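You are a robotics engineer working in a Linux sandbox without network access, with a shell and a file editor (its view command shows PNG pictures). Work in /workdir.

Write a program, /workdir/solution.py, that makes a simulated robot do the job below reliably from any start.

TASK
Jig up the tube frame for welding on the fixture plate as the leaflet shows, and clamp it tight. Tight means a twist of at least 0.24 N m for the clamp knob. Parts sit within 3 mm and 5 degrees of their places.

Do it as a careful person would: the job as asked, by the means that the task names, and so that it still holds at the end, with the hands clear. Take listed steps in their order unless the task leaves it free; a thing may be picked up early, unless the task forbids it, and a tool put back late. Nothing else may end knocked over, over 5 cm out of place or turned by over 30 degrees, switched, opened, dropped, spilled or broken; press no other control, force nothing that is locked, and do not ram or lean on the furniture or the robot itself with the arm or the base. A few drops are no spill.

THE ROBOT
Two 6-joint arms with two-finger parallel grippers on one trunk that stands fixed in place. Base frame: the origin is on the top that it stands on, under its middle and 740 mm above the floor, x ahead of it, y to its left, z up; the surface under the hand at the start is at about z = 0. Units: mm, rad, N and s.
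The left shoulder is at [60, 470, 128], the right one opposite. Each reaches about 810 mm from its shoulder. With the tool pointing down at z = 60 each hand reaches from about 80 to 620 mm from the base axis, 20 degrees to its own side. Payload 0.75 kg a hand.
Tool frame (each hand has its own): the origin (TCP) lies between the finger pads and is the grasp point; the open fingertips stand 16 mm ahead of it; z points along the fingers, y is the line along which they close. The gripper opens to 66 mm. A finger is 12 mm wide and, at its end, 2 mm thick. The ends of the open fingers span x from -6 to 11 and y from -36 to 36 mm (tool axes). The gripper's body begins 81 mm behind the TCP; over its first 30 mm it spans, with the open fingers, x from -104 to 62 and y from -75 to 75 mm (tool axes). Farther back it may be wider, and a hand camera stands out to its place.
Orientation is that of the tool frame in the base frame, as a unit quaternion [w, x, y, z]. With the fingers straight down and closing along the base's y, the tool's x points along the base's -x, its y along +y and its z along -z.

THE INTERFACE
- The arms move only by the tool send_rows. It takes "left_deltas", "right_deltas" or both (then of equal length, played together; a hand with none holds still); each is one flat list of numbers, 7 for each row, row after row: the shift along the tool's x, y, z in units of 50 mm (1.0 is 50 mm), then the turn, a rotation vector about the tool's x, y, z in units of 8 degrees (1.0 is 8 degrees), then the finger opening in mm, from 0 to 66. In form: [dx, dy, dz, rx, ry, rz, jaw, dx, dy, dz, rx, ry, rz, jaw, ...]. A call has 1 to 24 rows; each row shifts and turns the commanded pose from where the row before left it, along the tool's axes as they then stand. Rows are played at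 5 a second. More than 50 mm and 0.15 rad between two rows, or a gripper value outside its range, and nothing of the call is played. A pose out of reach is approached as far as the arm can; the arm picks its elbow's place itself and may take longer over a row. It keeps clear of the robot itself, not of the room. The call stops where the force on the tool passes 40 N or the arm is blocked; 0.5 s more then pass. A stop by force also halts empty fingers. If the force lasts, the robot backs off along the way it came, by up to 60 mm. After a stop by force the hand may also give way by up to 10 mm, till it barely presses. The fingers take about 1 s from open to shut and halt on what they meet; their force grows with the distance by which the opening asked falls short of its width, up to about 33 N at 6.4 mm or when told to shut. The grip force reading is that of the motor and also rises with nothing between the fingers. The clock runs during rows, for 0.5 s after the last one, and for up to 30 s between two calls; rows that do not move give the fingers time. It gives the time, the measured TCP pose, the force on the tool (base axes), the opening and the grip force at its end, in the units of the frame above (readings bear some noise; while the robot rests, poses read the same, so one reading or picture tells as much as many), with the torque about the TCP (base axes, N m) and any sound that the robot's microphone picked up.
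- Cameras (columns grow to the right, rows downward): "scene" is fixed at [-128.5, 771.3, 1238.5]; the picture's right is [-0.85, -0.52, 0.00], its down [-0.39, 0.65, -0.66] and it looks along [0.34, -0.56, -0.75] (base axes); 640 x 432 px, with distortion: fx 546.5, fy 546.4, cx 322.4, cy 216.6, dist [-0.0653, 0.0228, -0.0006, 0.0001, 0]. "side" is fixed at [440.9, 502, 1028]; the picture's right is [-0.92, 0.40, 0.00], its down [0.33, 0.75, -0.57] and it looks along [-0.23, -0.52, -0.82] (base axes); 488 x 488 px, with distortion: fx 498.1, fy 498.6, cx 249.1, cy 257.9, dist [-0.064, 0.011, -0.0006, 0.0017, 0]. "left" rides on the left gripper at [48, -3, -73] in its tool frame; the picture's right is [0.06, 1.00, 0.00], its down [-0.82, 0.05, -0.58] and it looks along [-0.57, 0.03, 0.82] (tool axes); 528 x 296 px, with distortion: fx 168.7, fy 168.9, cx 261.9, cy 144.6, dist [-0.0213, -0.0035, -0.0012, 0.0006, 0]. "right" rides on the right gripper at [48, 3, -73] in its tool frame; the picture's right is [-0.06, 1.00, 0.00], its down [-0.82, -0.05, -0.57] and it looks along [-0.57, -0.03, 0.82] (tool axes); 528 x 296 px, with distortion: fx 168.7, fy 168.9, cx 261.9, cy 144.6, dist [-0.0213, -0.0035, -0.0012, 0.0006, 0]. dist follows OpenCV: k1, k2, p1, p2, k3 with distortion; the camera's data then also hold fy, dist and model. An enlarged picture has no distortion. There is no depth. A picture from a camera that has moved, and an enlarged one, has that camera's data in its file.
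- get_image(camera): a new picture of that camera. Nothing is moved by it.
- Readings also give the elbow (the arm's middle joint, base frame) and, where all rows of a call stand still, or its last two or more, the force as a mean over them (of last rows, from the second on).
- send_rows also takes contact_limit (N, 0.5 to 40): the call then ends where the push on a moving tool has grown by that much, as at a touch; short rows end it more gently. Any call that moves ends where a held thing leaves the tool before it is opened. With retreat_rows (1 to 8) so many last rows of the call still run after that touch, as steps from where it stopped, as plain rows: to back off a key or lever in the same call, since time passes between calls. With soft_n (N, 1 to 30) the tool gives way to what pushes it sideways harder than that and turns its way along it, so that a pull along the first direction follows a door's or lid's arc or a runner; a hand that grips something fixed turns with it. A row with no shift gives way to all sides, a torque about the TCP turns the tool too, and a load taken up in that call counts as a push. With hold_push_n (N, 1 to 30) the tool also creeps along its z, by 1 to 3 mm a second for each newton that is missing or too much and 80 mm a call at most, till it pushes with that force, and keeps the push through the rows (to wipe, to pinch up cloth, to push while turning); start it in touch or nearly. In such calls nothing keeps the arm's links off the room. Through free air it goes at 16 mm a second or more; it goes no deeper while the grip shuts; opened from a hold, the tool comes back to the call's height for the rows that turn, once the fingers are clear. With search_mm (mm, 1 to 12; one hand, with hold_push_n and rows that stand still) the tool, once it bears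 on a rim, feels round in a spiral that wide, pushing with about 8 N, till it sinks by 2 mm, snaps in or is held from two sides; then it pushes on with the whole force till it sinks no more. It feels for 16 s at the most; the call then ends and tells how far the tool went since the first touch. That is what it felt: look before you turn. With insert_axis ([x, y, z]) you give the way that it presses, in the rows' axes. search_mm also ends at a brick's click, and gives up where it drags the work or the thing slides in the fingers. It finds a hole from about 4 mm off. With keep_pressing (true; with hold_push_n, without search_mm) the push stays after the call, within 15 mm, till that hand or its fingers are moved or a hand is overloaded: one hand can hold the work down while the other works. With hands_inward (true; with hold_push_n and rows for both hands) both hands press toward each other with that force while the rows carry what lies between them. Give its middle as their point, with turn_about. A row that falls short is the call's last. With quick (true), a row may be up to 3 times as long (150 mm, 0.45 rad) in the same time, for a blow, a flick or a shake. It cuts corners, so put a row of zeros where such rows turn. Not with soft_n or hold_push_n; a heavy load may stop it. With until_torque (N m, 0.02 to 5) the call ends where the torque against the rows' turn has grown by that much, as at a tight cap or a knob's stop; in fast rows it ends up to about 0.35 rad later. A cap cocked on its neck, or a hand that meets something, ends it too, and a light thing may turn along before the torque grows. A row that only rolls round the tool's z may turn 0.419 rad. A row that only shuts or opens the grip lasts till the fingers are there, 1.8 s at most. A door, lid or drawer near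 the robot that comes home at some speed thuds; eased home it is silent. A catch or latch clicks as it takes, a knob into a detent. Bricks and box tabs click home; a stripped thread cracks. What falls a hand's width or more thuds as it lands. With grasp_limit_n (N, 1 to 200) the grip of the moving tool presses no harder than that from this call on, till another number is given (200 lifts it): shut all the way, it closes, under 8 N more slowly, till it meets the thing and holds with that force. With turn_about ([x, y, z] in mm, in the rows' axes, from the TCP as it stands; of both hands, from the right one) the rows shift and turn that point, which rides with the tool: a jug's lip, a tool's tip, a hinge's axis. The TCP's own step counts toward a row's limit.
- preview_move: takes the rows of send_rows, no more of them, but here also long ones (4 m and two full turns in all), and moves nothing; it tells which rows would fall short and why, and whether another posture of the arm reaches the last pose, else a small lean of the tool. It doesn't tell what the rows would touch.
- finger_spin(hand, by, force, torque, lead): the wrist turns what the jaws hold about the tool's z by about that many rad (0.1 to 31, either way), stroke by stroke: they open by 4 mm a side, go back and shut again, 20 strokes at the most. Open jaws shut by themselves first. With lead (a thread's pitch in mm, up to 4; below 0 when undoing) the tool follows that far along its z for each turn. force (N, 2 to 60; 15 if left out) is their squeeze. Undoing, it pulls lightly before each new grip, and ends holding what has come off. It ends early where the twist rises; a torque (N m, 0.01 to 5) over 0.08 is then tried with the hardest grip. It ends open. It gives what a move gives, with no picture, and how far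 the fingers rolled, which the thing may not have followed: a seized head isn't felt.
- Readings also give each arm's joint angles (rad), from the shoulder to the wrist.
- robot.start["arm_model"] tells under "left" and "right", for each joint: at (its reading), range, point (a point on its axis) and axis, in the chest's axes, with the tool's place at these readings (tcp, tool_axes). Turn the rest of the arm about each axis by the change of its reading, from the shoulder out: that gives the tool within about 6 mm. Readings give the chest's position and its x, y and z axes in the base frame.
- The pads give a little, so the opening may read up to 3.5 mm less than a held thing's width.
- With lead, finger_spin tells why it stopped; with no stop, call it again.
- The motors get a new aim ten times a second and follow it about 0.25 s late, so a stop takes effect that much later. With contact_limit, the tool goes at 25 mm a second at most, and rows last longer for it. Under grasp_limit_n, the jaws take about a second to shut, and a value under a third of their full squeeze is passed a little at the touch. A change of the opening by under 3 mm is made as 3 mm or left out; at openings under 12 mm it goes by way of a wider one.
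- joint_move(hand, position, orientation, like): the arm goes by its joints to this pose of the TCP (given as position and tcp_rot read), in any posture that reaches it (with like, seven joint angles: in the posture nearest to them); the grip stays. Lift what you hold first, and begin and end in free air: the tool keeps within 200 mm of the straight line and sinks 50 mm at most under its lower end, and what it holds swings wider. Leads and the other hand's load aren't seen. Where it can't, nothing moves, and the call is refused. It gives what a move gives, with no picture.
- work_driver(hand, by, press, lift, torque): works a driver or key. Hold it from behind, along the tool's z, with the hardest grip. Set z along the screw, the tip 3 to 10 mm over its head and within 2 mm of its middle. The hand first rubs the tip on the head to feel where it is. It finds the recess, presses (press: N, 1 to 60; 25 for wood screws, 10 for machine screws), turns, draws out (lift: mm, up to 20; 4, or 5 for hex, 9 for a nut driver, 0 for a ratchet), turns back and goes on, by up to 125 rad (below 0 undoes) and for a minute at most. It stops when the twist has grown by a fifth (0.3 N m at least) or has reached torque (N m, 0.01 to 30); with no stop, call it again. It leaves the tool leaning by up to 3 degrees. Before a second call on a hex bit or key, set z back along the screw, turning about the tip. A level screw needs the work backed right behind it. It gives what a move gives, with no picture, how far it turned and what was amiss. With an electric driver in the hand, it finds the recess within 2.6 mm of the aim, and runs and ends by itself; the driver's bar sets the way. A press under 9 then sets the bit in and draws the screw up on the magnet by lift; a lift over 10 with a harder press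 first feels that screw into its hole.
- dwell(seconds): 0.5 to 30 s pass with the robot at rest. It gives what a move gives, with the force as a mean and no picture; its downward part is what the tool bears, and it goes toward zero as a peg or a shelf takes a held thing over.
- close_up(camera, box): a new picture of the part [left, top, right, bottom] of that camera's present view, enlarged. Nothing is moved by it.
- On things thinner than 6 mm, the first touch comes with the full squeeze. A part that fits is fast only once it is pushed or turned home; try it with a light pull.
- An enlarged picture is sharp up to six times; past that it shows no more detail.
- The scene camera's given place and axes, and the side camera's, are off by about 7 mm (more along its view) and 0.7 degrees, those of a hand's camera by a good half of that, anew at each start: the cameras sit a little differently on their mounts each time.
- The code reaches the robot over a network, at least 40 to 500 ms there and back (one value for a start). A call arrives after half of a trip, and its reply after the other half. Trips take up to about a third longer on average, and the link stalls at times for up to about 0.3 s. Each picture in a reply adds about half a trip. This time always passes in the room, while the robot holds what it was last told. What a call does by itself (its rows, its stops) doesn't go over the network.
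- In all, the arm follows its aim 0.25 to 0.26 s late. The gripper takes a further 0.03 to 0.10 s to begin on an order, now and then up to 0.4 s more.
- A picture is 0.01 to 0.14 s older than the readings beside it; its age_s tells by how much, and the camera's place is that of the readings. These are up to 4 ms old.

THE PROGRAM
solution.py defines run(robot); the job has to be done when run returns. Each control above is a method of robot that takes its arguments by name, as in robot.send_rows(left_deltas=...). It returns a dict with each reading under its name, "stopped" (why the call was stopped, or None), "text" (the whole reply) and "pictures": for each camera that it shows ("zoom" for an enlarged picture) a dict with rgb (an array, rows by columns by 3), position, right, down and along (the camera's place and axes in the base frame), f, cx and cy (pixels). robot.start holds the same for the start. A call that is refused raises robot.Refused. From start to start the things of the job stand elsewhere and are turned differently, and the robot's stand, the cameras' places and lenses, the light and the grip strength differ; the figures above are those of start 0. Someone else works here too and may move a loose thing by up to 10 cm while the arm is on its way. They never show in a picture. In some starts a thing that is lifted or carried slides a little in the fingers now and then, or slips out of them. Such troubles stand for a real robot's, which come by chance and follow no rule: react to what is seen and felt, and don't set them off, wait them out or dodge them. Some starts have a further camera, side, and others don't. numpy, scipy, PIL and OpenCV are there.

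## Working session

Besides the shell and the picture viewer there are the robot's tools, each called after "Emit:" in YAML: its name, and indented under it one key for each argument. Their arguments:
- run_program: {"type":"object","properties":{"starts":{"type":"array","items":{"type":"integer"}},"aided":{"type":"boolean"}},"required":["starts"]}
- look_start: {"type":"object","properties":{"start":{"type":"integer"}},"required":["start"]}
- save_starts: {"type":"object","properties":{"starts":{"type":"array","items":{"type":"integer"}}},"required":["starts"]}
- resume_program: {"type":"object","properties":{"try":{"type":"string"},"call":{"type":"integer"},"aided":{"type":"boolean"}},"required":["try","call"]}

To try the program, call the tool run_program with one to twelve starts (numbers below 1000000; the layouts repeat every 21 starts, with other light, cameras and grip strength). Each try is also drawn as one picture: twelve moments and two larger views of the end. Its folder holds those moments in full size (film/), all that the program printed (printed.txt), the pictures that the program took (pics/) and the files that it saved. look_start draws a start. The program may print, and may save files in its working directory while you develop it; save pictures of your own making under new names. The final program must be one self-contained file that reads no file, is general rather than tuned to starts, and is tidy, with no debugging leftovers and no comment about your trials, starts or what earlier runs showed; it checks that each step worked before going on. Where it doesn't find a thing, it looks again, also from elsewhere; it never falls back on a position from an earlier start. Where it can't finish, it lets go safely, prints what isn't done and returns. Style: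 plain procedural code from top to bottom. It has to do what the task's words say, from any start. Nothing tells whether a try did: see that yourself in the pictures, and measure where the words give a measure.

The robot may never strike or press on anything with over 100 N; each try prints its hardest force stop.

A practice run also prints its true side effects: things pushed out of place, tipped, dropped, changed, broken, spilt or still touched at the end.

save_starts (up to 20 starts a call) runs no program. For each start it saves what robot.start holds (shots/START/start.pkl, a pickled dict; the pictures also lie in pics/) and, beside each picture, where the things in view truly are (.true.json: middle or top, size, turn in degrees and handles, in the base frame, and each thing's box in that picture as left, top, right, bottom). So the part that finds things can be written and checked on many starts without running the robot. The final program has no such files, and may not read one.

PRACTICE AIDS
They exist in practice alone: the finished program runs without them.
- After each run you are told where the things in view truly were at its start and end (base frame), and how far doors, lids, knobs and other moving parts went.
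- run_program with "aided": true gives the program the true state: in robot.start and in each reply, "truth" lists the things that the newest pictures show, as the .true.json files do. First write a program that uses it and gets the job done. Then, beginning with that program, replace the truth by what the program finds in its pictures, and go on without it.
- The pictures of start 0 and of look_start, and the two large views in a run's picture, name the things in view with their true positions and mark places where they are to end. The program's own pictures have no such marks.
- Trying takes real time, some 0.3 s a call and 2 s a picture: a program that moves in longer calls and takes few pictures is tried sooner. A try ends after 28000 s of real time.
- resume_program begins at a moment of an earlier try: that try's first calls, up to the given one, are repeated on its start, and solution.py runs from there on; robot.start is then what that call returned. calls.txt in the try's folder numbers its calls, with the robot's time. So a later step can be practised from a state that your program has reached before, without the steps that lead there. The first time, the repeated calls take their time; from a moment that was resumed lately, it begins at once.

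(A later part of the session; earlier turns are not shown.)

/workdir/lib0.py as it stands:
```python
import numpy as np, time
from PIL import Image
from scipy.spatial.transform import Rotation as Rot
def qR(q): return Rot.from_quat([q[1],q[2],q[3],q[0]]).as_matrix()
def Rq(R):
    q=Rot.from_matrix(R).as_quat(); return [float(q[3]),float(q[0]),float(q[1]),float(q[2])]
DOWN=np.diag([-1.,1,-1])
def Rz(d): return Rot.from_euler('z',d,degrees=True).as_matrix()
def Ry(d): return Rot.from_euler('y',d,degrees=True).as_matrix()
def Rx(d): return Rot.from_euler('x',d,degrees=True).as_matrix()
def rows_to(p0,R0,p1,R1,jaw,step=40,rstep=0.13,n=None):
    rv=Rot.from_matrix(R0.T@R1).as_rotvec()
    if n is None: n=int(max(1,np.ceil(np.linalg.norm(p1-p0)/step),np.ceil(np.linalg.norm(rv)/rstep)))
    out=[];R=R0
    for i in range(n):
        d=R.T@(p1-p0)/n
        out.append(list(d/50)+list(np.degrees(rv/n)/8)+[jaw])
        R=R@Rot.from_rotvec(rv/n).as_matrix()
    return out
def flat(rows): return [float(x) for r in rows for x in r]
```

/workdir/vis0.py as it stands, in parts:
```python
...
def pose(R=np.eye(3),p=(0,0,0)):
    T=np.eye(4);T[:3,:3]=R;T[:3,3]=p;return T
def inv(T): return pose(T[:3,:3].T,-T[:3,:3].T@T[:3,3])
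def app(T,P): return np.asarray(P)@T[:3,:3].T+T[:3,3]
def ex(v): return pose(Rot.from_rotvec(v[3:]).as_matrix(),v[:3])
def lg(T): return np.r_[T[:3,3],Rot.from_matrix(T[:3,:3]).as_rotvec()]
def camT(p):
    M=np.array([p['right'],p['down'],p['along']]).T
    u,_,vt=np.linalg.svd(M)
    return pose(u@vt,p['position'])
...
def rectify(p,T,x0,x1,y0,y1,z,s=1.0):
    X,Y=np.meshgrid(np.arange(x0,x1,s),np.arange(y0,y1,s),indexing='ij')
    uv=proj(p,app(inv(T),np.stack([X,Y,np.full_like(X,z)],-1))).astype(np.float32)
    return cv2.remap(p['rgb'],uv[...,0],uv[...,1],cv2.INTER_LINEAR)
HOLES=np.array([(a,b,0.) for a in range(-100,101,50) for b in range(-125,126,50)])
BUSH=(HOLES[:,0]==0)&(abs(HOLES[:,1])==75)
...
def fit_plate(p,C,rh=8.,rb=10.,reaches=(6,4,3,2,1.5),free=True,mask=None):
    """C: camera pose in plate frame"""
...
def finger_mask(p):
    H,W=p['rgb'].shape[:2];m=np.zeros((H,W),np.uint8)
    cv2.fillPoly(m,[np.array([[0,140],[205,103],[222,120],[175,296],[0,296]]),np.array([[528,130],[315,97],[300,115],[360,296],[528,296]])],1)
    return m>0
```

View /workdir/v/a.png

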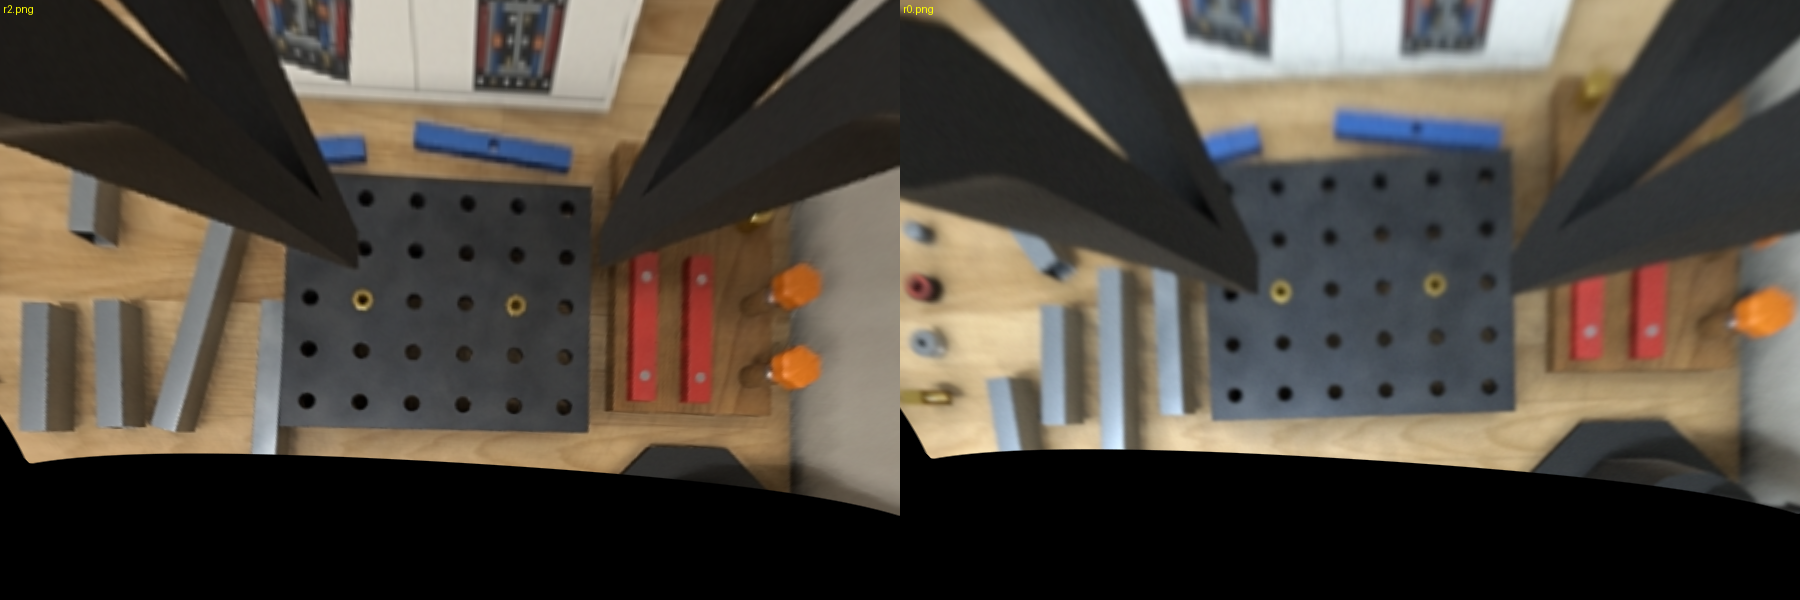

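```bash
cd /workdir; cat >> vis0.py <<'E'
def find_plate(p,z=32):
    T=camT(p);top=rectify(p,T,0,600,-650,250,z).astype(np.float32)
    g=top.mean(2);yel=(top[...,0]+top[...,1])/2-top[...,2]
    ring=ndi.gaussian_filter(yel,5)-ndi.maximum_filter(ndi.gaussian_filter(yel,2),footprint=np.array([[abs(np.hypot(i,j)-22)<.7 for j in range(-23,24)] for i in range(-23,24)]))
    dark=ndi.gaussian_filter(g,12)-ndi.gaussian_filter(g,4)
    pk=np.argwhere((ring==ndi.maximum_filter(ring,21))&(ring>3))
    best=None
    for a in pk:
        for b in pk:
            d=(b-a).astype(float);L=np.linalg.norm(d)
            if d[1]<=0 or not 135<L<170: continue
            ey=d/150;exx=np.array([ey[1],-ey[0]]);c=(a+b)/2
            h=c+HOLES[:,:1]*exx+HOLES[:,1:2]*ey
            sc=np.minimum(ndi.map_coordinates(dark,h[~BUSH].T,order=1),6).mean()+min(ring[tuple(a)],ring[tuple(b)],20)/10
            if best is None or sc>best[0]: best=(sc,h)
    h=best[1];obj=[];im=[]
    for H,q,b in zip(HOLES,h,BUSH):
        i,j=np.round(q).astype(int);w=(ring if b else dark)[i-8:i+9,j-8:j+9]
        k=np.unravel_index(w.argmax(),w.shape)
        if w.max()>3 and 0<k[0]<16 and 0<k[1]<16: obj.append(H);im.append([i+k[0]-8,j+k[1]-8-650,z])
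    Pc=app(inv(T),np.array(im,float));n=Pc[:,:2]/Pc[:,2:]
    ok,rv,tv,inl=cv2.solvePnPRansac(np.array(obj),n,np.eye(3),None,reprojectionError=0.008,flags=cv2.SOLVEPNP_ITERATIVE)
    return inv(pose(cv2.Rodrigues(rv)[0],tv[:,0]))
E
cat > an1.py <<'E'
import pickle,sys
from vis0 import *
from lib0 import qR
from PIL import Image
np.set_printoptions(suppress=True,linewidth=200,precision=2)
for s in (2,0):
    L=pickle.load(open(f'runs/005_start{s}/log.pkl','rb'))['log']
    p=L[0]['pic'];C=find_plate(p);E=C@inv(camT(p))
    out=[]
    for i,e in enumerate(L[:-5]):
        p=e['pic'];T=camT(p)
        if i: C=C@inv(Tl)@T
        C,r,g,n,rms,pts=fit_plate(p,C,mask=finger_mask(p),reaches=(10,7,5,4,3,2,1.5))
        Tl=T
        if i==0: P=T@inv(C); P=pose(Rot.from_euler('z',np.arctan2(P[1,0],P[0,0])).as_matrix(),[P[0,3],P[1,3],32]);print(lg(P))
        tool=pose(qR(e['r']['right_tcp_rot']),e['r']['right_position'])
        true=P@C@inv(T)@tool
        print(i,e['cmd'][0],'dp',true[:3,3]-tool[:3,3],'dr',np.degrees(Rot.from_matrix(true[:3,:3]@tool[:3,:3].T).as_rotvec()),r,g,n,round(rms,2))
        out.append((C,g))
    pickle.dump(out,open(f'runs/005_start{s}/fit.pkl','wb'))
E
python3 an1.py
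```

```text
[ 265.89 -191.17   32.      0.      0.     -0.08]
0 [ 220. -215.  280.] dp [ 213.7   -11.44 -123.82] dr [ 3.01 66.04 -1.4 ] [ 8.44 11.3 ] 130 241 0.38
1 [ 220. -215.  180.] dp [118.42  -5.93 -64.49] dr [ 3.85 64.14 -1.66] [7.97 9.12] 117 210 0.38
2 [ 220. -215.   90.] dp [ 39.35   1.31 -19.33] dr [ 3.89 66.79 -2.35] [ 8.05 10.  ] 35 57 0.34
3 [ 290. -215.   90.] dp [ -9.05   3.16 -84.49] dr [ 3.64 72.17 -2.18] [7.57 9.63] 41 77 0.4
4 [ 290. -140.   90.] dp [ -3.61   3.37 -80.69] dr [ 3.56 70.25 -1.94] [ 7.78 10.31] 46 84 0.34
5 [ 290. -215.   90.] dp [-15.73   6.   -75.91] dr [ 2.99 69.61 -1.87] [8.09 9.64] 38 78 0.37
6 [ 290. -290.   90.] dp [-17.69   8.37 -77.77] dr [ 2.82 71.41 -2.65] [ 7.72 10.  ] 30 47 0.3
7 [ 290. -215.   90.] dp [ -5.8    6.68 -80.44] dr [ 3.26 70.75 -3.43] [7.98 9.29] 31 50 0.34
8 [ 360. -215.   90.] dp [ -51.6     5.64 -145.6 ] dr [ 3.26 70.75 -3.43] [ 8. 10.] 0 0 nan
9 [ 290. -215.   90.] dp [-11.52   7.58 -76.71] dr [ 3.83 69.48 -2.68] [ 8.56 10.36] 27 54 0.31
10 [ 290. -215.  150.] dp [  44.59    1.7  -113.87] dr [ 3.91 68.61 -2.39] [ 7.9  10.57] 78 131 0.37
11 [ 290. -215.   90.] dp [  1.05   5.05 -84.94] dr [ 4.65 70.51 -2.61] [ 8.1 10. ] 43 66 0.32
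12 [ 290. -215.   90.] dp [  0.05   5.48 -83.53] dr [ 4.18 70.01 -2.69] [ 7.87 10.  ] 24 39 0.36
13 [ 290. -215.   90.] dp [ -1.5    5.38 -83.04] dr [ 4.69 70.86 -2.54] [ 8.13 10.35] 44 69 0.42
14 [ 290. -215.   90.] dp [ -8.13   2.89 -88.26] dr [ 5.88 72.92 -2.72] [ 7.64 10.  ] 21 34 0.34
15 [ 290. -215.   90.] dp [ -8.16   3.2  -89.09] dr [ 7.95 71.49 -0.58] [ 8.23 10.  ] 24 36 0.34
16 [ 290. -215.   90.] dp [ -6.44  -0.09 -88.74] dr [ 5.71 70.24 -1.19] [ 8.31 19.19] 35 72 0.43
17 [ 290. -215.   90.] dp [-11.91  -3.45 -92.67] dr [ 6.12 75.93 -1.72] [7.91 9.32] 31 52 0.38
18 [ 290. -215.   90.] dp [-45.22  35.54 -93.47] dr [ 8.66 77.46  5.63] [20.86 15.45] 16 21 0.3
19 [ 290. -215.   90.] dp [-40.61  29.02 -97.34] dr [ 8.34 76.59  6.13] [ 8.34 10.55] 40 68 0.36
20 [ 290. -215.   90.] dp [-39.23  29.65 -96.41] dr [ 7.85 76.12  6.67] [8.09 9.43] 20 32 0.27
21 [ 290. -215.   90.] dp [-37.71  32.22 -97.45] dr [ 7.04 75.26  7.02] [ 8.51 10.77] 28 48 0.32
22 [ 290. -215.   90.] dp [-46.96  30.73 -92.37] dr [ 8.22 75.46  6.48] [8.12 9.25] 24 36 0.37
23 [ 290. -215.   90.] dp [-46.11  31.52 -93.32] dr [ 7.93 76.68  4.61] [ 7.82 10.09] 15 28 0.23
24 [ 290. -215.   90.] dp [-39.64  28.56 -96.65] dr [ 8.41 76.84  4.41] [ 8.03 10.37] 26 38 0.32
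25 [ 290. -215.   90.] dp [-47.45  26.6  -91.13] dr [ 8.68 77.33  4.04] [9.17 9.68] 24 43 0.36
26 [ 290. -215.   90.] dp [-38.84  24.93 -96.43] dr [ 8.95 77.39  3.57] [8.33 9.31] 28 48 0.38
27 [ 290. -215.   90.] dp [-40.21  23.95 -96.35] dr [ 9.7  76.91  3.06] [8.57 9.74] 30 43 0.35
28 [ 290. -215.   90.] dp [-48.4   25.78 -89.6 ] dr [ 9.13 77.3   3.08] [ 8.39 10.15] 30 44 0.41
29 [ 290. -214.   90.] dp [-48.92  26.14 -90.  ] dr [ 8.86 78.17  3.09] [ 8.28 10.3 ] 26 41 0.33
30 [ 290. -213.   90.] dp [-48.54  25.9  -90.16] dr [ 9.02 78.42  3.07] [8.02 9.93] 34 48 0.34
31 [ 290. -212.   90.] dp [-48.63  25.67 -90.46] dr [ 9.23 79.57  3.22] [7.69 9.74] 34 49 0.34
32 [ 290. -211.   90.] dp [-48.85  25.91 -91.02] dr [ 8.55 78.99  3.33] [ 7.84 10.4 ] 24 47 0.36
33 [ 290. -210.   90.] dp [-48.81  25.59 -91.74] dr [ 8.76 79.17  3.37] [ 8.05 10.59] 26 53 0.35
34 [ 290. -209.   90.] dp [-47.22  24.73 -93.52] dr [ 8.38 78.02  3.21] [7.8  9.65] 26 44 0.35
35 [ 290. -210.   90.] dp [-48.28  24.64 -93.62] dr [ 8.51 78.43  3.64] [ 7.78 10.49] 30 48 0.35
36 [ 290. -211.   90.] dp [-48.41  24.66 -93.47] dr [ 8.55 79.08  3.26] [8.   9.98] 29 43 0.3
37 [ 290. -212.   90.] dp [-47.97  25.13 -93.13] dr [ 8.29 78.92  3.19] [7.77 9.54] 20 40 0.32
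38 [ 290. -213.   90.] dp [-48.92  25.16 -92.9 ] dr [ 8.13 79.25  3.24] [ 7.69 10.57] 23 50 0.36
39 [ 290. -214.   90.] dp [-48.38  25.76 -91.86] dr [ 7.84 80.12  2.89] [ 7.58 10.26] 35 46 0.31
40 [ 290. -215.   90.] dp [-49.53  26.73 -91.18] dr [ 7.81 79.95  2.98] [ 7.6  10.34] 35 51 0.34
41 [ 290. -216.   90.] dp [-48.74  26.85 -90.04] dr [ 6.95 80.16  3.58] [ 7.79 10.19] 29 51 0.31
42 [ 290. -217.   90.] dp [-49.43  27.52 -89.51] dr [ 6.96 80.64  3.47] [8.04 9.28] 30 50 0.27
43 [ 291. -217.   90.] dp [-49.78  27.64 -89.98] dr [ 6.66 80.46  3.44] [ 8.1  10.02] 31 54 0.33
44 [ 292. -217.   90.] dp [-50.25  28.03 -90.38] dr [ 6.43 80.3   3.75] [ 8.03 10.12] 27 51 0.33
45 [ 293. -217.   90.] dp [-50.22  28.31 -90.66] dr [ 6.42 79.45  3.84] [7.74 9.22] 32 48 0.33
46 [ 294. -217.   90.] dp [-49.71  27.48 -91.81] dr [ 6.4  78.06  3.5 ] [7.94 9.82] 27 46 0.28
47 [ 295. -217.   90.] dp [-48.77  26.25 -92.73] dr [ 7.42 77.7   2.7 ] [7.8  9.44] 34 59 0.3
48 [ 296. -217.   90.] dp [-47.73  25.76 -93.33] dr [ 7.47 76.85  2.81] [8.08 9.53] 30 54 0.35
49 [ 295. -217.   90.] dp [-48.71  25.99 -94.5 ] dr [ 7.45 77.29  2.55] [ 7.93 10.08] 38 61 0.34
50 [ 294. -217.   90.] dp [-48.35  25.44 -94.56] dr [ 7.48 76.74  2.33] [8.03 9.89] 37 59 0.33
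51 [ 293. -217.   90.] dp [-48.18  25.37 -94.84] dr [ 7.53 77.08  2.41] [7.85 9.77] 36 59 0.36
52 [ 292. -217.   90.] dp [-47.4   25.33 -94.29] dr [ 7.41 77.44  2.36] [ 8.1  10.14] 31 57 0.34
53 [ 291. -217.   90.] dp [-46.95  25.14 -93.47] dr [ 7.51 77.18  2.25] [ 8.07 10.1 ] 35 57 0.32
54 [ 290. -217.   90.] dp [-46.78  25.03 -91.81] dr [ 7.69 77.99  2.18] [ 8.18 10.48] 34 56 0.35
55 [ 289. -217.   90.] dp [-46.03  24.77 -91.11] dr [ 7.82 77.41  2.14] [8.03 9.91] 29 55 0.34
56 [ 288. -217.   90.] dp [-45.67  25.07 -90.04] dr [ 7.64 78.12  2.22] [8.07 9.72] 31 54 0.29
57 [ 288. -217.   92.] dp [-45.02  25.27 -90.2 ] dr [ 7.8  78.28  2.39] [ 8.03 10.33] 34 58 0.4
58 [ 288. -217.   94.] dp [-43.98  24.96 -89.7 ] dr [ 7.73 77.9   2.09] [ 8.18 10.01] 34 55 0.35
59 [ 288. -217.   96.] dp [-42.72  24.6  -90.17] dr [ 7.69 77.46  2.1 ] [8.05 9.5 ] 35 53 0.29
60 [ 288. -217.   94.] dp [-42.76  24.62 -91.42] dr [ 7.95 78.66  2.12] [7.97 9.52] 42 74 0.38
61 [ 288. -217.   92.] dp [-43.78  24.64 -91.82] dr [ 8.28 78.97  2.38] [7.91 9.58] 27 52 0.31
62 [ 288. -217.   90.] dp [-44.76  25.38 -91.68] dr [ 7.87 79.71  2.66] [ 7.8  10.26] 33 55 0.39
63 [ 288. -217.   88.] dp [-46.52  26.11 -91.94] dr [ 7.57 80.26  3.01] [ 7.66 10.33] 38 59 0.34
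64 [ 288. -217.   86.] dp [-47.22  26.28 -91.72] dr [ 7.57 80.89  3.24] [ 7.42 10.49] 43 63 0.34
[ 275.97 -209.7    32.      0.      0.      0.04]
0 [ 220. -215.  280.] dp [ 221.12    9.38 -121.59] dr [-3.04 68.48 -0.42] [8.37 9.98] 152 255 0.38
1 [ 220. -215.  180.] dp [128.22   8.33 -64.76] dr [-4.77 66.67  0.38] [ 8.36 10.  ] 107 192 0.4
2 [ 220. -215.   90.] dp [ 42.58  -2.64 -11.81] dr [-4.53 64.71  3.06] [ 7.68 10.  ] 59 84 0.38
3 [ 290. -215.   90.] dp [  0.74  -1.06 -69.13] dr [-5.47 62.35  4.21] [ 7.96 10.17] 36 70 0.32
4 [ 290. -140.   90.] dp [ -9.57  -1.43 -76.84] dr [-5.74 65.75  4.19] [ 7.69 10.38] 40 71 0.32
5 [ 290. -215.   90.] dp [ -4.98  -1.44 -68.9 ] dr [-5.52 64.37  4.44] [7.95 9.97] 39 62 0.35
6 [ 290. -290.   90.] dp [  3.82   0.24 -68.58] dr [-5.29 64.14  4.44] [ 8.04 10.  ] 32 55 0.26
7 [ 290. -215.   90.] dp [ -0.02   0.72 -70.16] dr [-5.67 62.61  4.96] [ 8.04 10.1 ] 40 76 0.33
8 [ 360. -215.   90.] dp [ -37.66    2.27 -132.77] dr [-5.67 62.61  4.96] [ 8. 10.] 0 0 nan
9 [ 290. -215.   90.] dp [ -5.62   0.74 -68.06] dr [-5.11 61.13  4.73] [8.   9.89] 40 78 0.38
10 [ 290. -215.  150.] dp [ 44.33   9.2  -95.13] dr [-5.5  62.13  3.49] [7.93 9.09] 63 133 0.38
11 [ 290. -215.   90.] dp [  4.69   2.97 -71.62] dr [-4.69 61.36  3.61] [ 8.21 10.38] 46 81 0.39
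12 [ 290. -215.   90.] dp [  2.69   4.25 -71.1 ] dr [-3.04 61.57  2.5 ] [ 8.14 10.14] 46 85 0.36
13 [ 290. -215.   90.] dp [  1.63   2.06 -71.62] dr [-2.27 63.57  2.8 ] [ 7.57 10.6 ] 45 86 0.33
14 [ 290. -215.   90.] dp [  0.57  -1.45 -73.35] dr [-2.7  65.17  4.46] [ 7.92 10.  ] 24 51 0.29
15 [ 290. -215.   90.] dp [ -1.14  -3.38 -71.64] dr [-4.58 65.72  5.8 ] [ 7.45 10.  ] 44 75 0.38
16 [ 290. -215.   90.] dp [ -0.22  -2.41 -71.74] dr [-4.87 65.73  6.13] [7.97 7.14] 62 137 0.36
17 [ 290. -215.   90.] dp [ -0.55  -1.1  -72.61] dr [-5.58 66.65  5.48] [ 8.09 10.27] 43 83 0.34
18 [ 290. -215.   90.] dp [ -0.29  -1.74 -71.25] dr [-4.09 68.66  8.69] [ 7.95 10.  ] 36 60 0.36
19 [ 290. -215.   90.] dp [ -0.02  -3.37 -70.41] dr [-4.39 70.02  9.35] [ 7.65 10.89] 69 148 0.33
20 [ 290. -215.   90.] dp [ -2.38  -2.67 -72.99] dr [-4.35 71.02  9.24] [ 7.55 10.05] 36 57 0.35
21 [ 290. -215.   90.] dp [ -2.51  -0.3  -72.21] dr [-5.49 71.61  8.47] [ 7.92 10.01] 38 77 0.33
22 [ 290. -215.   90.] dp [-10.4   -1.21 -69.23] dr [-5.05 70.51  8.51] [ 7.9  10.22] 45 83 0.34
23 [ 290. -215.   90.] dp [-10.65  -1.1  -69.51] dr [-4.65 70.4   8.6 ] [ 8.17 10.64] 32 50 0.27
24 [ 290. -215.   90.] dp [ -3.51   0.65 -71.45] dr [-4.74 70.95  8.6 ] [8.14 9.95] 44 88 0.35
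25 [ 290. -215.   90.] dp [ -9.87  -0.36 -68.22] dr [-3.61 69.75  8.22] [7.77 9.12] 45 86 0.41
26 [ 290. -215.   90.] dp [ -3.14   0.86 -71.71] dr [-3.56 70.3   8.45] [ 7.67 10.12] 42 87 0.42
27 [ 290. -215.   90.] dp [ -4.18   0.78 -71.96] dr [-4.16 71.04  8.47] [7.74 8.42] 47 86 0.39
28 [ 290. -215.   90.] dp [ -8.29  -0.21 -66.87] dr [-3.85 70.09  8.33] [8.19 9.6 ] 53 94 0.37
29 [ 290. -214.   90.] dp [ -7.41  -0.15 -66.09] dr [-4.08 69.86  7.91] [7.74 8.79] 43 83 0.39
30 [ 290. -213.   90.] dp [ -7.27  -1.11 -66.46] dr [-4.09 69.72  7.66] [7.82 8.66] 40 78 0.34
31 [ 290. -212.   90.] dp [ -7.02  -0.47 -66.01] dr [-4.02 69.19  7.97] [7.9  9.12] 47 85 0.35
32 [ 290. -211.   90.] dp [ -6.72  -0.5  -66.63] dr [-4.17 69.54  8.11] [7.83 9.82] 41 77 0.36
33 [ 290. -210.   90.] dp [ -6.24  -0.32 -66.52] dr [-4.01 69.41  8.13] [ 7.9  10.15] 43 83 0.37
34 [ 290. -209.   90.] dp [ -5.58   0.21 -66.95] dr [-4.08 69.82  8.19] [7.89 9.83] 43 75 0.33
35 [ 290. -210.   90.] dp [ -4.87   0.95 -68.08] dr [-3.99 70.16  8.24] [7.86 9.4 ] 55 90 0.34
36 [ 290. -211.   90.] dp [ -5.4    0.44 -68.26] dr [-3.91 69.93  8.4 ] [7.77 9.2 ] 45 81 0.36
37 [ 290. -212.   90.] dp [ -5.64   1.59 -68.76] dr [-4.31 70.33  8.58] [7.68 9.64] 52 95 0.35
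38 [ 290. -213.   90.] dp [ -5.37   1.18 -68.24] dr [-3.86 69.58  8.55] [7.73 9.57] 49 83 0.35
39 [ 290. -214.   90.] dp [ -5.64   2.4  -68.81] dr [-4.34 69.92  8.7 ] [7.8  9.32] 45 75 0.35
40 [ 290. -215.   90.] dp [ -6.65   2.69 -70.15] dr [-5.08 70.92  8.6 ] [7.75 9.77] 53 87 0.32
41 [ 290. -216.   90.] dp [ -7.19   3.64 -70.45] dr [-5.5  70.95  8.57] [ 7.58 10.3 ] 40 90 0.39
42 [ 290. -217.   90.] dp [ -7.45   4.2  -69.82] dr [-5.55 70.51  9.02] [ 7.79 11.13] 38 82 0.33
43 [ 291. -217.   90.] dp [ -7.5    4.34 -70.26] dr [-5.66 70.7   8.92] [ 7.59 10.26] 46 91 0.38
44 [ 292. -217.   90.] dp [ -7.5    4.52 -70.36] dr [-5.95 70.84  9.04] [ 7.57 10.97] 52 100 0.36
45 [ 293. -217.   90.] dp [ -7.27   3.83 -70.77] dr [-5.28 70.26  8.7 ] [ 7.42 10.76] 40 77 0.35
46 [ 294. -217.   90.] dp [ -7.34   4.13 -71.81] dr [-4.86 69.97  8.76] [ 7.72 10.15] 42 84 0.4
47 [ 295. -217.   90.] dp [ -7.28   3.69 -73.03] dr [-4.79 69.6   8.53] [8.21 9.8 ] 56 90 0.4
48 [ 296. -217.   90.] dp [ -8.16   3.59 -73.99] dr [-4.9  69.46  7.96] [7.84 9.53] 40 86 0.31
49 [ 295. -217.   90.] dp [ -8.09   3.71 -73.92] dr [-4.63 68.79  8.37] [7.65 9.57] 47 86 0.33
50 [ 294. -217.   90.] dp [ -8.06   3.28 -74.58] dr [-4.68 69.51  8.16] [7.72 9.22] 45 92 0.34
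51 [ 293. -217.   90.] dp [ -7.79   3.16 -73.99] dr [-4.76 69.82  8.2 ] [ 7.53 10.12] 46 86 0.38
52 [ 292. -217.   90.] dp [ -6.89   2.83 -73.51] dr [-4.78 70.1   8.18] [7.96 9.58] 42 108 0.36
53 [ 291. -217.   90.] dp [ -7.04   2.78 -73.66] dr [-5.   71.09  7.95] [ 7.72 10.  ] 53 85 0.35
54 [ 290. -217.   90.] dp [ -7.07   2.74 -72.52] dr [-4.9  71.11  8.24] [7.52 9.88] 54 90 0.34
55 [ 289. -217.   90.] dp [ -6.07   2.51 -70.36] dr [-4.75 70.85  8.29] [7.82 9.85] 43 94 0.37
56 [ 288. -217.   90.] dp [ -5.52   2.67 -69.04] dr [-4.68 70.99  8.7 ] [ 7.91 10.51] 43 91 0.3
57 [ 288. -217.   92.] dp [ -5.74   3.21 -68.12] dr [-4.93 70.35  8.77] [7.55 9.39] 50 89 0.4
58 [ 288. -217.   94.] dp [ -4.42   3.28 -68.34] dr [-4.81 71.1   8.89] [8.02 8.86] 46 84 0.39
59 [ 288. -217.   96.] dp [ -4.07   2.7  -67.96] dr [-4.48 71.05  8.75] [7.77 9.71] 48 92 0.39
60 [ 288. -217.   94.] dp [ -3.81   2.12 -68.37] dr [-4.34 71.05  8.72] [ 7.49 10.21] 51 90 0.41
61 [ 288. -217.   92.] dp [ -3.57   2.91 -69.62] dr [-4.29 71.06  8.94] [7.96 8.84] 49 91 0.33
62 [ 288. -217.   90.] dp [ -5.1    2.55 -68.82] dr [-4.17 70.37  9.07] [ 7.66 10.37] 47 87 0.36
63 [ 288. -217.   88.] dp [ -4.3    1.05 -68.57] dr [-3.83 70.06  8.69] [8.03 9.82] 46 86 0.36
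64 [ 288. -217.   86.] dp [ -5.98  -0.08 -67.41] dr [-3.85 70.15  8.3 ] [ 7.67 10.72] 52 88 0.41
numpy/_core/fromnumeric.py:3860: RuntimeWarning: Mean of empty slice.
  return _methods._mean(a, axis=axis, dtype=dtype,
numpy/_core/_methods.py:144: RuntimeWarning: invalid value encountered in scalar divide
  ret = ret.dtype.type(ret / rcount)
```

```bash
cd /workdir; python3 - <<'E'
s=open('vis0.py').read()
i=s.index("    ok,rv,tv,inl=cv2.solvePnPRansac")
s=s[:i]+'''    from scipy.optimize import least_squares
    d=h[-1]-h[-6];c=h.mean(0)
    P=pose(Rot.from_euler('z',np.arctan2(-d[0],d[1])).as_matrix(),[c[0],c[1]-650,z]);C=inv(P)@T
    def f(v):
        Q=app(inv(C@ex(v)),np.array(obj));return ((Q[:,:2]/Q[:,2:]-n)*170).ravel()
    return C@ex(least_squares(f,np.zeros(6),loss='cauchy',x_scale=[1,1,1,.003,.003,.003]).x)
'''
open('vis0.py','w').write(s)
E
sed -i 's/^        print(i,e/        if i<30 or i%3==0: print(i,e/' an1.py; python3 an1.py 2>&1 | cut -c1-120
```

```text
[ 294.68 -191.04   32.      0.      0.     -0.02]
0 [ 220. -215.  280.] dp [-5.97  9.91  0.  ] dr [-2.29 -1.38  0.03] [ 7.75 10.2 ] 591 594 0.19
1 [ 220. -215.  180.] dp [-5.07  9.34 -0.25] dr [-2.4  -1.42  0.76] [7.84 9.73] 522 533 0.19
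2 [ 220. -215.   90.] dp [-5.05  9.06 -0.55] dr [-2.34 -1.15  1.37] [7.93 9.63] 395 399 0.22
3 [ 290. -215.   90.] dp [-5.95  7.7  -0.42] dr [-2.5  -0.75  1.28] [8.01 9.71] 330 334 0.19
4 [ 290. -140.   90.] dp [-4.61  7.8  -1.06] dr [-2.45 -1.1   1.19] [8.02 9.57] 356 361 0.21
5 [ 290. -215.   90.] dp [-6.22  7.62 -0.24] dr [-2.46 -0.72  1.34] [8.01 9.7 ] 322 324 0.2
6 [ 290. -290.   90.] dp [-8.36  7.08  0.06] dr [-2.44 -0.32  1.45] [8.02 9.68] 277 285 0.21
7 [ 290. -215.   90.] dp [-1.93  7.46 -3.43] dr [-2.32  3.67  1.37] [8.02 9.93] 179 231 0.32
8 [ 360. -215.   90.] dp [-7.29  6.53 -0.15] dr [-2.54 -0.46  1.17] [8.02 9.52] 267 272 0.18
9 [ 290. -215.   90.] dp [-6.12  7.6  -0.1 ] dr [-2.48 -0.71  1.33] [8.01 9.68] 322 326 0.2
10 [ 290. -215.  150.] dp [-6.41  7.83  0.04] dr [-2.55 -0.86  0.94] [7.94 9.6 ] 407 416 0.19
11 [ 290. -215.   90.] dp [-6.36  7.7  -0.26] dr [-2.53 -0.79  1.27] [7.99 9.7 ] 345 348 0.21
12 [ 290. -215.   90.] dp [-5.78  5.51 -0.02] dr [-2.6  -0.75  1.3 ] [7.98 9.61] 398 404 0.21
13 [ 290. -215.   90.] dp [-6.46  7.64 -0.29] dr [-2.51 -0.77  1.28] [8.   9.65] 335 341 0.22
14 [ 290. -215.   90.] dp [-5.37 10.16 -0.19] dr [-2.42 -0.76  1.3 ] [7.99 9.57] 393 396 0.19
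15 [ 290. -215.   90.] dp [-3.72 11.48 -0.33] dr [-2.35 -0.94  1.31] [8.   9.57] 363 365 0.17
16 [ 290. -215.   90.] dp [-0.99 12.11 -0.32] dr [-2.4  -0.98  1.31] [8.01 9.61] 299 302 0.17
17 [ 290. -215.   90.] dp [-6.11  7.64 -0.22] dr [-2.51 -0.75  1.26] [8.   9.65] 332 337 0.21
18 [ 290. -215.   90.] dp [-4.07  3.36  0.07] dr [-2.68 -0.76  1.31] [7.98 9.59] 407 410 0.21
19 [ 290. -215.   90.] dp [-1.93  2.8   0.09] dr [-2.76 -0.88  1.3 ] [7.98 9.55] 399 402 0.18
20 [ 290. -215.   90.] dp [-6.25  7.55 -0.05] dr [-2.49 -0.73  1.3 ] [8.01 9.69] 331 335 0.21
21 [ 290. -215.   90.] dp [-6.46  6.95  0.12] dr [-2.33 -0.51  1.38] [ 7.99 10.  ] 291 299 0.2
22 [ 290. -215.   90.] dp [-6.43  7.51 -0.37] dr [-2.46 -0.7   1.34] [8.01 9.67] 320 324 0.21
23 [ 290. -215.   90.] dp [-5.36  8.25 -0.39] dr [-2.61 -1.    1.2 ] [8.01 9.62] 353 359 0.22
24 [ 290. -215.   90.] dp [-6.15  7.87 -0.24] dr [-2.49 -0.78  1.28] [8.   9.66] 329 334 0.21
25 [ 290. -215.   90.] dp [-7.48  7.69 -1.41] dr [-2.4  -0.62  1.57] [7.99 9.77] 316 321 0.2
26 [ 290. -215.   90.] dp [-6.09  7.69 -0.23] dr [-2.49 -0.78  1.28] [8.   9.67] 336 340 0.21
27 [ 290. -215.   90.] dp [-5.15  7.85  0.89] dr [-2.5  -0.79  1.12] [8.01 9.67] 330 333 0.21
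28 [ 290. -215.   90.] dp [-6.17  7.66 -0.5 ] dr [-2.47 -0.75  1.33] [7.99 9.67] 320 324 0.22
29 [ 290. -214.   90.] dp [-6.13  7.63 -0.52] dr [-2.46 -0.73  1.33] [8.   9.64] 321 324 0.2
30 [ 290. -213.   90.] dp [-6.09  7.64 -0.47] dr [-2.46 -0.72  1.32] [8.   9.66] 313 322 0.2
33 [ 290. -210.   90.] dp [-6.15  7.84 -0.28] dr [-2.48 -0.75  1.33] [8.   9.63] 323 327 0.22
36 [ 290. -211.   90.] dp [-6.13  7.56 -0.26] dr [-2.49 -0.76  1.3 ] [8.01 9.67] 334 337 0.2
39 [ 290. -214.   90.] dp [-6.07  7.62 -0.24] dr [-2.48 -0.77  1.31] [8.02 9.7 ] 322 327 0.2
42 [ 290. -217.   90.] dp [-6.12  7.59 -0.25] dr [-2.48 -0.73  1.34] [8.   9.67] 318 323 0.2
45 [ 293. -217.   90.] dp [-6.46  7.58 -0.1 ] dr [-2.47 -0.72  1.31] [8.01 9.71] 326 329 0.21
48 [ 296. -217.   90.] dp [-6.29  7.63 -0.07] dr [-2.5  -0.69  1.31] [8.01 9.63] 333 343 0.21
51 [ 293. -217.   90.] dp [-6.31  7.44 -0.29] dr [-2.5  -0.68  1.32] [8.01 9.64] 340 346 0.19
54 [ 290. -217.   90.] dp [-6.46  7.63 -0.27] dr [-2.47 -0.73  1.31] [8.   9.69] 327 331 0.21
57 [ 288. -217.   92.] dp [-6.12  7.7  -0.12] dr [-2.45 -0.74  1.34] [8.   9.71] 317 322 0.21
60 [ 288. -217.   94.] dp [-6.22  7.61 -0.34] dr [-2.48 -0.73  1.31] [7.99 9.76] 322 327 0.21
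63 [ 288. -217.   88.] dp [-6.01  7.72 -0.39] dr [-2.47 -0.75  1.34] [8.01 9.7 ] 317 322 0.21
[ 307.32 -208.     32.      0.      0.      0.03]
0 [ 220. -215.  280.] dp [ 8.67 -9.39  0.09] dr [2.17 2.02 0.04] [ 6.99 10.75] 570 580 0.25
1 [ 220. -215.  180.] dp [ 7.5  -7.01 -0.05] dr [ 1.91  1.8  -0.79] [ 7.25 10.32] 491 523 0.24
2 [ 220. -215.   90.] dp [ 8.43 -6.27 -0.33] dr [ 1.78  1.66 -1.51] [7.59 9.87] 412 422 0.29
3 [ 290. -215.   90.] dp [ 9.52 -4.56 -0.57] dr [ 1.97  1.33 -1.54] [7.7 9.8] 330 340 0.27
4 [ 290. -140.   90.] dp [ 7.18 -4.96  0.03] dr [ 1.78  1.58 -1.4 ] [7.69 9.72] 309 316 0.25
5 [ 290. -215.   90.] dp [ 9.36 -4.43 -0.69] dr [ 1.93  1.31 -1.55] [7.71 9.82] 326 337 0.27
6 [ 290. -290.   90.] dp [11.97 -3.88 -1.16] dr [ 2.11  0.92 -1.59] [7.65 9.76] 313 320 0.25
7 [ 290. -215.   90.] dp [ 9.42 -4.51 -0.62] dr [ 1.98  1.31 -1.53] [7.71 9.81] 325 336 0.27
8 [ 360. -215.   90.] dp [10.39 -3.17 -0.75] dr [ 2.15  1.12 -1.44] [7.73 9.66] 238 240 0.23
9 [ 290. -215.   90.] dp [ 9.37 -4.44 -0.5 ] dr [ 1.95  1.29 -1.55] [7.72 9.81] 325 331 0.3
10 [ 290. -215.  150.] dp [ 8.87 -4.67 -0.44] dr [ 2.05  1.38 -1.16] [7.51 9.81] 399 408 0.23
11 [ 290. -215.   90.] dp [ 9.23 -4.36 -0.74] dr [ 2.    1.32 -1.49] [7.7 9.8] 348 355 0.26
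12 [ 290. -215.   90.] dp [ 7.85 -2.38 -0.32] dr [ 2.27  1.22 -1.52] [7.58 9.71] 392 409 0.28
13 [ 290. -215.   90.] dp [ 9.35 -4.46 -0.55] dr [ 1.99  1.3  -1.49] [7.69 9.77] 337 343 0.26
14 [ 290. -215.   90.] dp [ 9.77 -7.   -0.68] dr [ 1.81  1.58 -1.52] [7.69 9.69] 405 408 0.25
15 [ 290. -215.   90.] dp [ 8.93 -9.58 -0.86] dr [ 1.78  1.81 -1.49] [7.7  9.85] 316 321 0.25
16 [ 290. -215.   90.] dp [  6.75 -11.43  -0.94] dr [ 1.85  2.17 -1.5 ] [7.65 9.86] 290 306 0.26
17 [ 290. -215.   90.] dp [ 9.43 -4.52 -0.64] dr [ 1.97  1.31 -1.53] [7.7  9.78] 331 342 0.27
18 [ 290. -215.   90.] dp [ 4.95 -1.28 -0.49] dr [ 2.51  1.27 -1.5 ] [7.6  9.72] 367 389 0.31
19 [ 290. -215.   90.] dp [ 2.1  -1.56 -0.21] dr [ 2.75  1.42 -1.52] [7.62 9.85] 319 334 0.32
20 [ 290. -215.   90.] dp [ 7.33 -1.95 -0.41] dr [ 1.21  0.76 -2.21] [7.26 5.93] 166 239 0.36
21 [ 290. -215.   90.] dp [ 9.44 -3.61 -0.66] dr [ 1.79  1.28 -1.44] [7.64 9.97] 344 351 0.25
22 [ 290. -215.   90.] dp [ 9.58 -4.32 -0.61] dr [ 1.92  1.32 -1.57] [7.71 9.8 ] 325 334 0.27
23 [ 290. -215.   90.] dp [ 9.45 -5.61 -0.57] dr [ 2.09  1.43 -1.64] [7.76 9.78] 316 327 0.29
24 [ 290. -215.   90.] dp [ 9.44 -4.37 -0.37] dr [ 1.97  1.35 -1.53] [7.69 9.76] 329 340 0.27
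25 [ 290. -215.   90.] dp [10.85 -3.96  0.74] dr [ 2.03  1.36 -1.64] [7.67 9.9 ] 333 348 0.27
26 [ 290. -215.   90.] dp [ 9.7  -4.47 -0.54] dr [ 1.98  1.31 -1.55] [7.71 9.76] 328 338 0.27
27 [ 290. -215.   90.] dp [ 8.32 -5.35 -2.03] dr [ 1.92  1.23 -1.43] [7.76 9.84] 319 331 0.28
28 [ 290. -215.   90.] dp [ 9.32 -4.49 -0.72] dr [ 1.92  1.3  -1.57] [7.72 9.79] 326 333 0.28
29 [ 290. -214.   90.] dp [ 9.36 -4.46 -0.68] dr [ 1.93  1.3  -1.57] [7.72 9.79] 325 334 0.28
30 [ 290. -213.   90.] dp [ 9.33 -4.43 -0.67] dr [ 1.92  1.29 -1.57] [7.71 9.8 ] 324 333 0.27
33 [ 290. -210.   90.] dp [ 9.43 -4.36 -0.57] dr [ 1.96  1.31 -1.56] [7.72 9.8 ] 326 337 0.28
36 [ 290. -211.   90.] dp [ 9.05 -4.62 -0.73] dr [ 1.93  1.29 -1.55] [7.72 9.83] 328 340 0.28
39 [ 290. -214.   90.] dp [ 9.34 -4.48 -0.66] dr [ 1.95  1.28 -1.55] [7.71 9.75] 329 337 0.26
42 [ 290. -217.   90.] dp [ 9.52 -4.46 -0.67] dr [ 1.95  1.32 -1.54] [7.71 9.78] 328 332 0.27
45 [ 293. -217.   90.] dp [ 9.46 -4.55 -0.66] dr [ 2.    1.31 -1.57] [7.71 9.76] 319 327 0.28
48 [ 296. -217.   90.] dp [ 9.52 -4.33 -0.53] dr [ 1.96  1.26 -1.55] [7.71 9.77] 342 345 0.27
51 [ 293. -217.   90.] dp [ 9.5  -4.22 -0.61] dr [ 2.    1.28 -1.54] [7.7  9.74] 332 339 0.27
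54 [ 290. -217.   90.] dp [ 9.47 -4.48 -0.73] dr [ 1.97  1.28 -1.55] [7.72 9.77] 325 335 0.29
57 [ 288. -217.   92.] dp [ 9.45 -4.62 -0.76] dr [ 1.95  1.3  -1.56] [7.72 9.8 ] 329 336 0.28
60 [ 288. -217.   94.] dp [ 9.3  -4.49 -0.81] dr [ 1.97  1.3  -1.53] [7.7  9.83] 324 333 0.27
63 [ 288. -217.   88.] dp [ 9.39 -4.53 -0.5 ] dr [ 1.98  1.34 -1.56] [7.69 9.76] 330 340 0.28
```

```bash
cd /workdir; cat >> vis0.py <<'E'
JI=[0,1,3,4,5,6]
class Kin:
    def __init__(s,start,hand):
        m=start['arm_model'][hand]
        s.q0=np.array(m['at'])[JI];s.pt=np.array(m['point'])[JI]+[0,0,128];s.ax=np.array(m['axis'])[JI]
        s.ax/=np.linalg.norm(s.ax,axis=1)[:,None]
        u,_,vt=np.linalg.svd(np.array(m['tool_axes']).T);s.T0=pose(u@vt,np.array(m['tcp'])+[0,0,128])
    def fk(s,q,full=False):
        T=np.eye(4);pts=[];axs=[]
        for k in range(6):
            pts.append(app(T,s.pt[k]));axs.append(T[:3,:3]@s.ax[k])
            R=cv2.Rodrigues(s.ax[k]*(q[k]-s.q0[k]))[0]
            T=T@pose(R,s.pt[k]-R@s.pt[k])
        T=T@s.T0
        return (T,np.array(pts),np.array(axs)) if full else T
    def jac(s,q):
        T,p,a=s.fk(q,True)
        return np.r_[np.cross(a,T[:3,3]-p).T,a.T]
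    def ik(s,T,q):
        q=np.array(q,float)
        for i in range(8):
            F=s.fk(q);e=np.r_[T[:3,3]-F[:3,3],Rot.from_matrix(T[:3,:3]@F[:3,:3].T).as_rotvec()]
            q=q+np.linalg.solve(s.jac(q),e)
        return q
E
cat > an2.py <<'E'
import pickle,sys
from vis0 import *
from lib0 import qR
from scipy.optimize import least_squares
np.set_printoptions(suppress=True,linewidth=200,precision=2)
for s in (2,0):
    D=pickle.load(open(f'runs/005_start{s}/log.pkl','rb'));L=D['log'];K=Kin(D['start'],'right')
    F=pickle.load(open(f'runs/005_start{s}/fit.pkl','rb'))
    data=[]
    fe=[];ce=[]
    for e,(C,g) in zip(L,F):
        q=np.array(e['r']['right_joint angles'])[JI];tool=pose(qR(e['r']['right_tcp_rot']),e['r']['right_position'])
        fe.append(lg(inv(K.fk(q))@tool));ce.append(lg(inv(tool)@camT(e['pic'])))
        if g>235: data.append((q,camT(e['pic']),C,e))
    fe=np.array(fe)*[1,1,1,57,57,57];ce=np.array(ce)
    print('fk err',fe.mean(0),fe.std(0));print('cam',ce.mean(0),ce.std(0)*[1,1,1,57,57,57])
    def model(x,q,T):
        Fq,p,a=K.fk(q,True)
        arm=np.cross(Fq[:3,3]-p,[0,0,-1.]);tau=(arm*a).sum(1)/300
        dq=x[:6]+x[16:22]*tau
        return K.fk(q+dq)@inv(Fq)@T@ex(x[6:12])
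    for flex in (0,1):
        def f(x):
            P=pose(Rot.from_euler('z',x[15]).as_matrix(),x[12:15]);r=[]
            for q,T,C,e in data: r.append(lg(inv(P@C)@model(x,q,T))*[1,1,1,200,200,200])
            return np.r_[np.ravel(r),x[:6]/.05*.2,x[6:9]/4*.2,x[9:12]/.01*.2,x[16:]/(.02 if flex else 1e-5)*.2]
        x0=np.zeros(22);x0[12:15]=[300,-200,32]
        o=least_squares(f,x0,x_scale='jac');x=o.x;r=f(x)[:-18].reshape(-1,6)
        print('dq',np.degrees(x[:6]),'cam',x[6:9],np.degrees(x[9:12]),'plate',x[12:15],np.degrees(x[15]),'flex',np.degrees(x[16:]))
        print('rms',np.sqrt((r**2).mean(0)),'max',abs(r).max(0))
    if s==2: print(r[:28])
E
python3 an2.py
```

```text
fk err [ 0.03 -0.06 -0.08  0.    0.   -0.  ] [0.25 0.24 0.26 0.05 0.06 0.06]
cam [ 48.75   2.42 -72.79  -0.47  -0.5    1.57] [0.28 0.34 0.18 0.05 0.04 0.04]
dq [ 0.    0.37 -0.58 -2.64  1.44 -0.92] cam [ 0.07 -3.21 -3.24] [0.15 0.02 0.03] plate [ 300.98 -205.26   33.63] -0.5351257043352634 flex [-0. -0.  0. -0. -0.  0.]
rms [0.18 0.22 0.16 0.08 0.16 0.12] max [0.76 1.02 0.5  0.3  1.01 0.62]
dq [ 0.    0.5  -0.68 -2.64  1.44 -0.92] cam [ 0.08 -3.02 -3.51] [0.15 0.01 0.04] plate [ 301.13 -205.07   33.91] -0.5397657320869412 flex [-0.   -0.07  0.07 -0.56 -0.17  0.  ]
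rms [0.18 0.21 0.16 0.08 0.17 0.11] max [0.71 0.99 0.51 0.3  1.05 0.59]
[[-0.71  0.99  0.51  0.11 -1.05  0.59]
 [-0.24  0.63 -0.04  0.19 -0.48  0.45]
 [ 0.44  0.09 -0.4   0.02  0.08  0.12]
 [-0.08 -0.24 -0.26  0.03  0.1  -0.07]
 [ 0.17  0.38 -0.28 -0.04  0.11  0.2 ]
 [ 0.03 -0.01 -0.    0.05  0.1  -0.07]
 [ 0.16  0.08 -0.01  0.23 -0.35 -0.16]
 [-0.42 -0.1   0.42 -0.03 -0.19 -0.2 ]
 [-0.02 -0.18  0.02  0.06  0.1  -0.03]
 [-0.58  0.4   0.31  0.11 -0.24  0.1 ]
 [-0.12  0.06  0.16  0.11  0.11  0.02]
 [-0.18 -0.18  0.12 -0.04  0.06  0.05]
 [ 0.02  0.22  0.16  0.06  0.09 -0.01]
 [-0.2  -0.14  0.2  -0.12  0.04  0.07]
 [ 0.23 -0.08  0.09  0.02 -0.26 -0.15]
 [-0.24  0.    0.1   0.07 -0.11 -0.08]
 [-0.01 -0.12  0.01 -0.    0.15 -0.07]
 [ 0.13 -0.05  0.14 -0.18 -0.04  0.02]
 [-0.13 -0.22  0.02 -0.3   0.05  0.05]
 [ 0.11 -0.15  0.23 -0.07  0.02 -0.01]
 [-0.02 -0.35  0.03 -0.01  0.01 -0.05]
 [ 0.11  0.22 -0.02 -0.02  0.04 -0.03]
 [ 0.38  0.   -0.19 -0.1   0.06  0.01]
 [-0.16 -0.07  0.06  0.05  0.03 -0.06]
 [-0.03 -0.3  -0.09  0.1   0.1  -0.03]
 [-0.03 -0.15 -0.01  0.1   0.04 -0.08]
 [ 0.19  0.03 -0.05 -0.17 -0.08  0.08]
 [ 0.01  0.18 -0.22  0.06  0.05 -0.03]]
fk err [ 0.05  0.06  0.1  -0.01  0.01 -0.  ] [0.29 0.27 0.3  0.06 0.06 0.06]
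cam [ 47.21   3.6  -72.87  -0.47  -0.5    1.58] [0.23 0.25 0.18 0.06 0.05 0.04]
dq [-0.   -0.29 -0.21  3.11 -0.09  1.26] cam [2.92 2.03 4.28] [-0.41 -0.23 -0.12] plate [ 296.93 -193.7    33.42] 0.5636770800336945 flex [-0.  0. -0.  0. -0. -0.]
rms [0.26 0.37 0.15 0.13 0.14 0.23] max [1.53 2.56 0.62 0.46 0.56 1.57]
dq [ 0.   -1.26  1.25  3.12 -0.05  1.25] cam [2.9  2.89 3.04] [-0.42 -0.21 -0.16] plate [ 295.58 -195.25   35.58] 0.6132910377327856 flex [-0.    0.49 -1.22  0.14  0.51 -0.  ]
rms [0.26 0.31 0.18 0.14 0.13 0.19] max [1.17 2.17 0.9  0.67 0.47 1.27]
```

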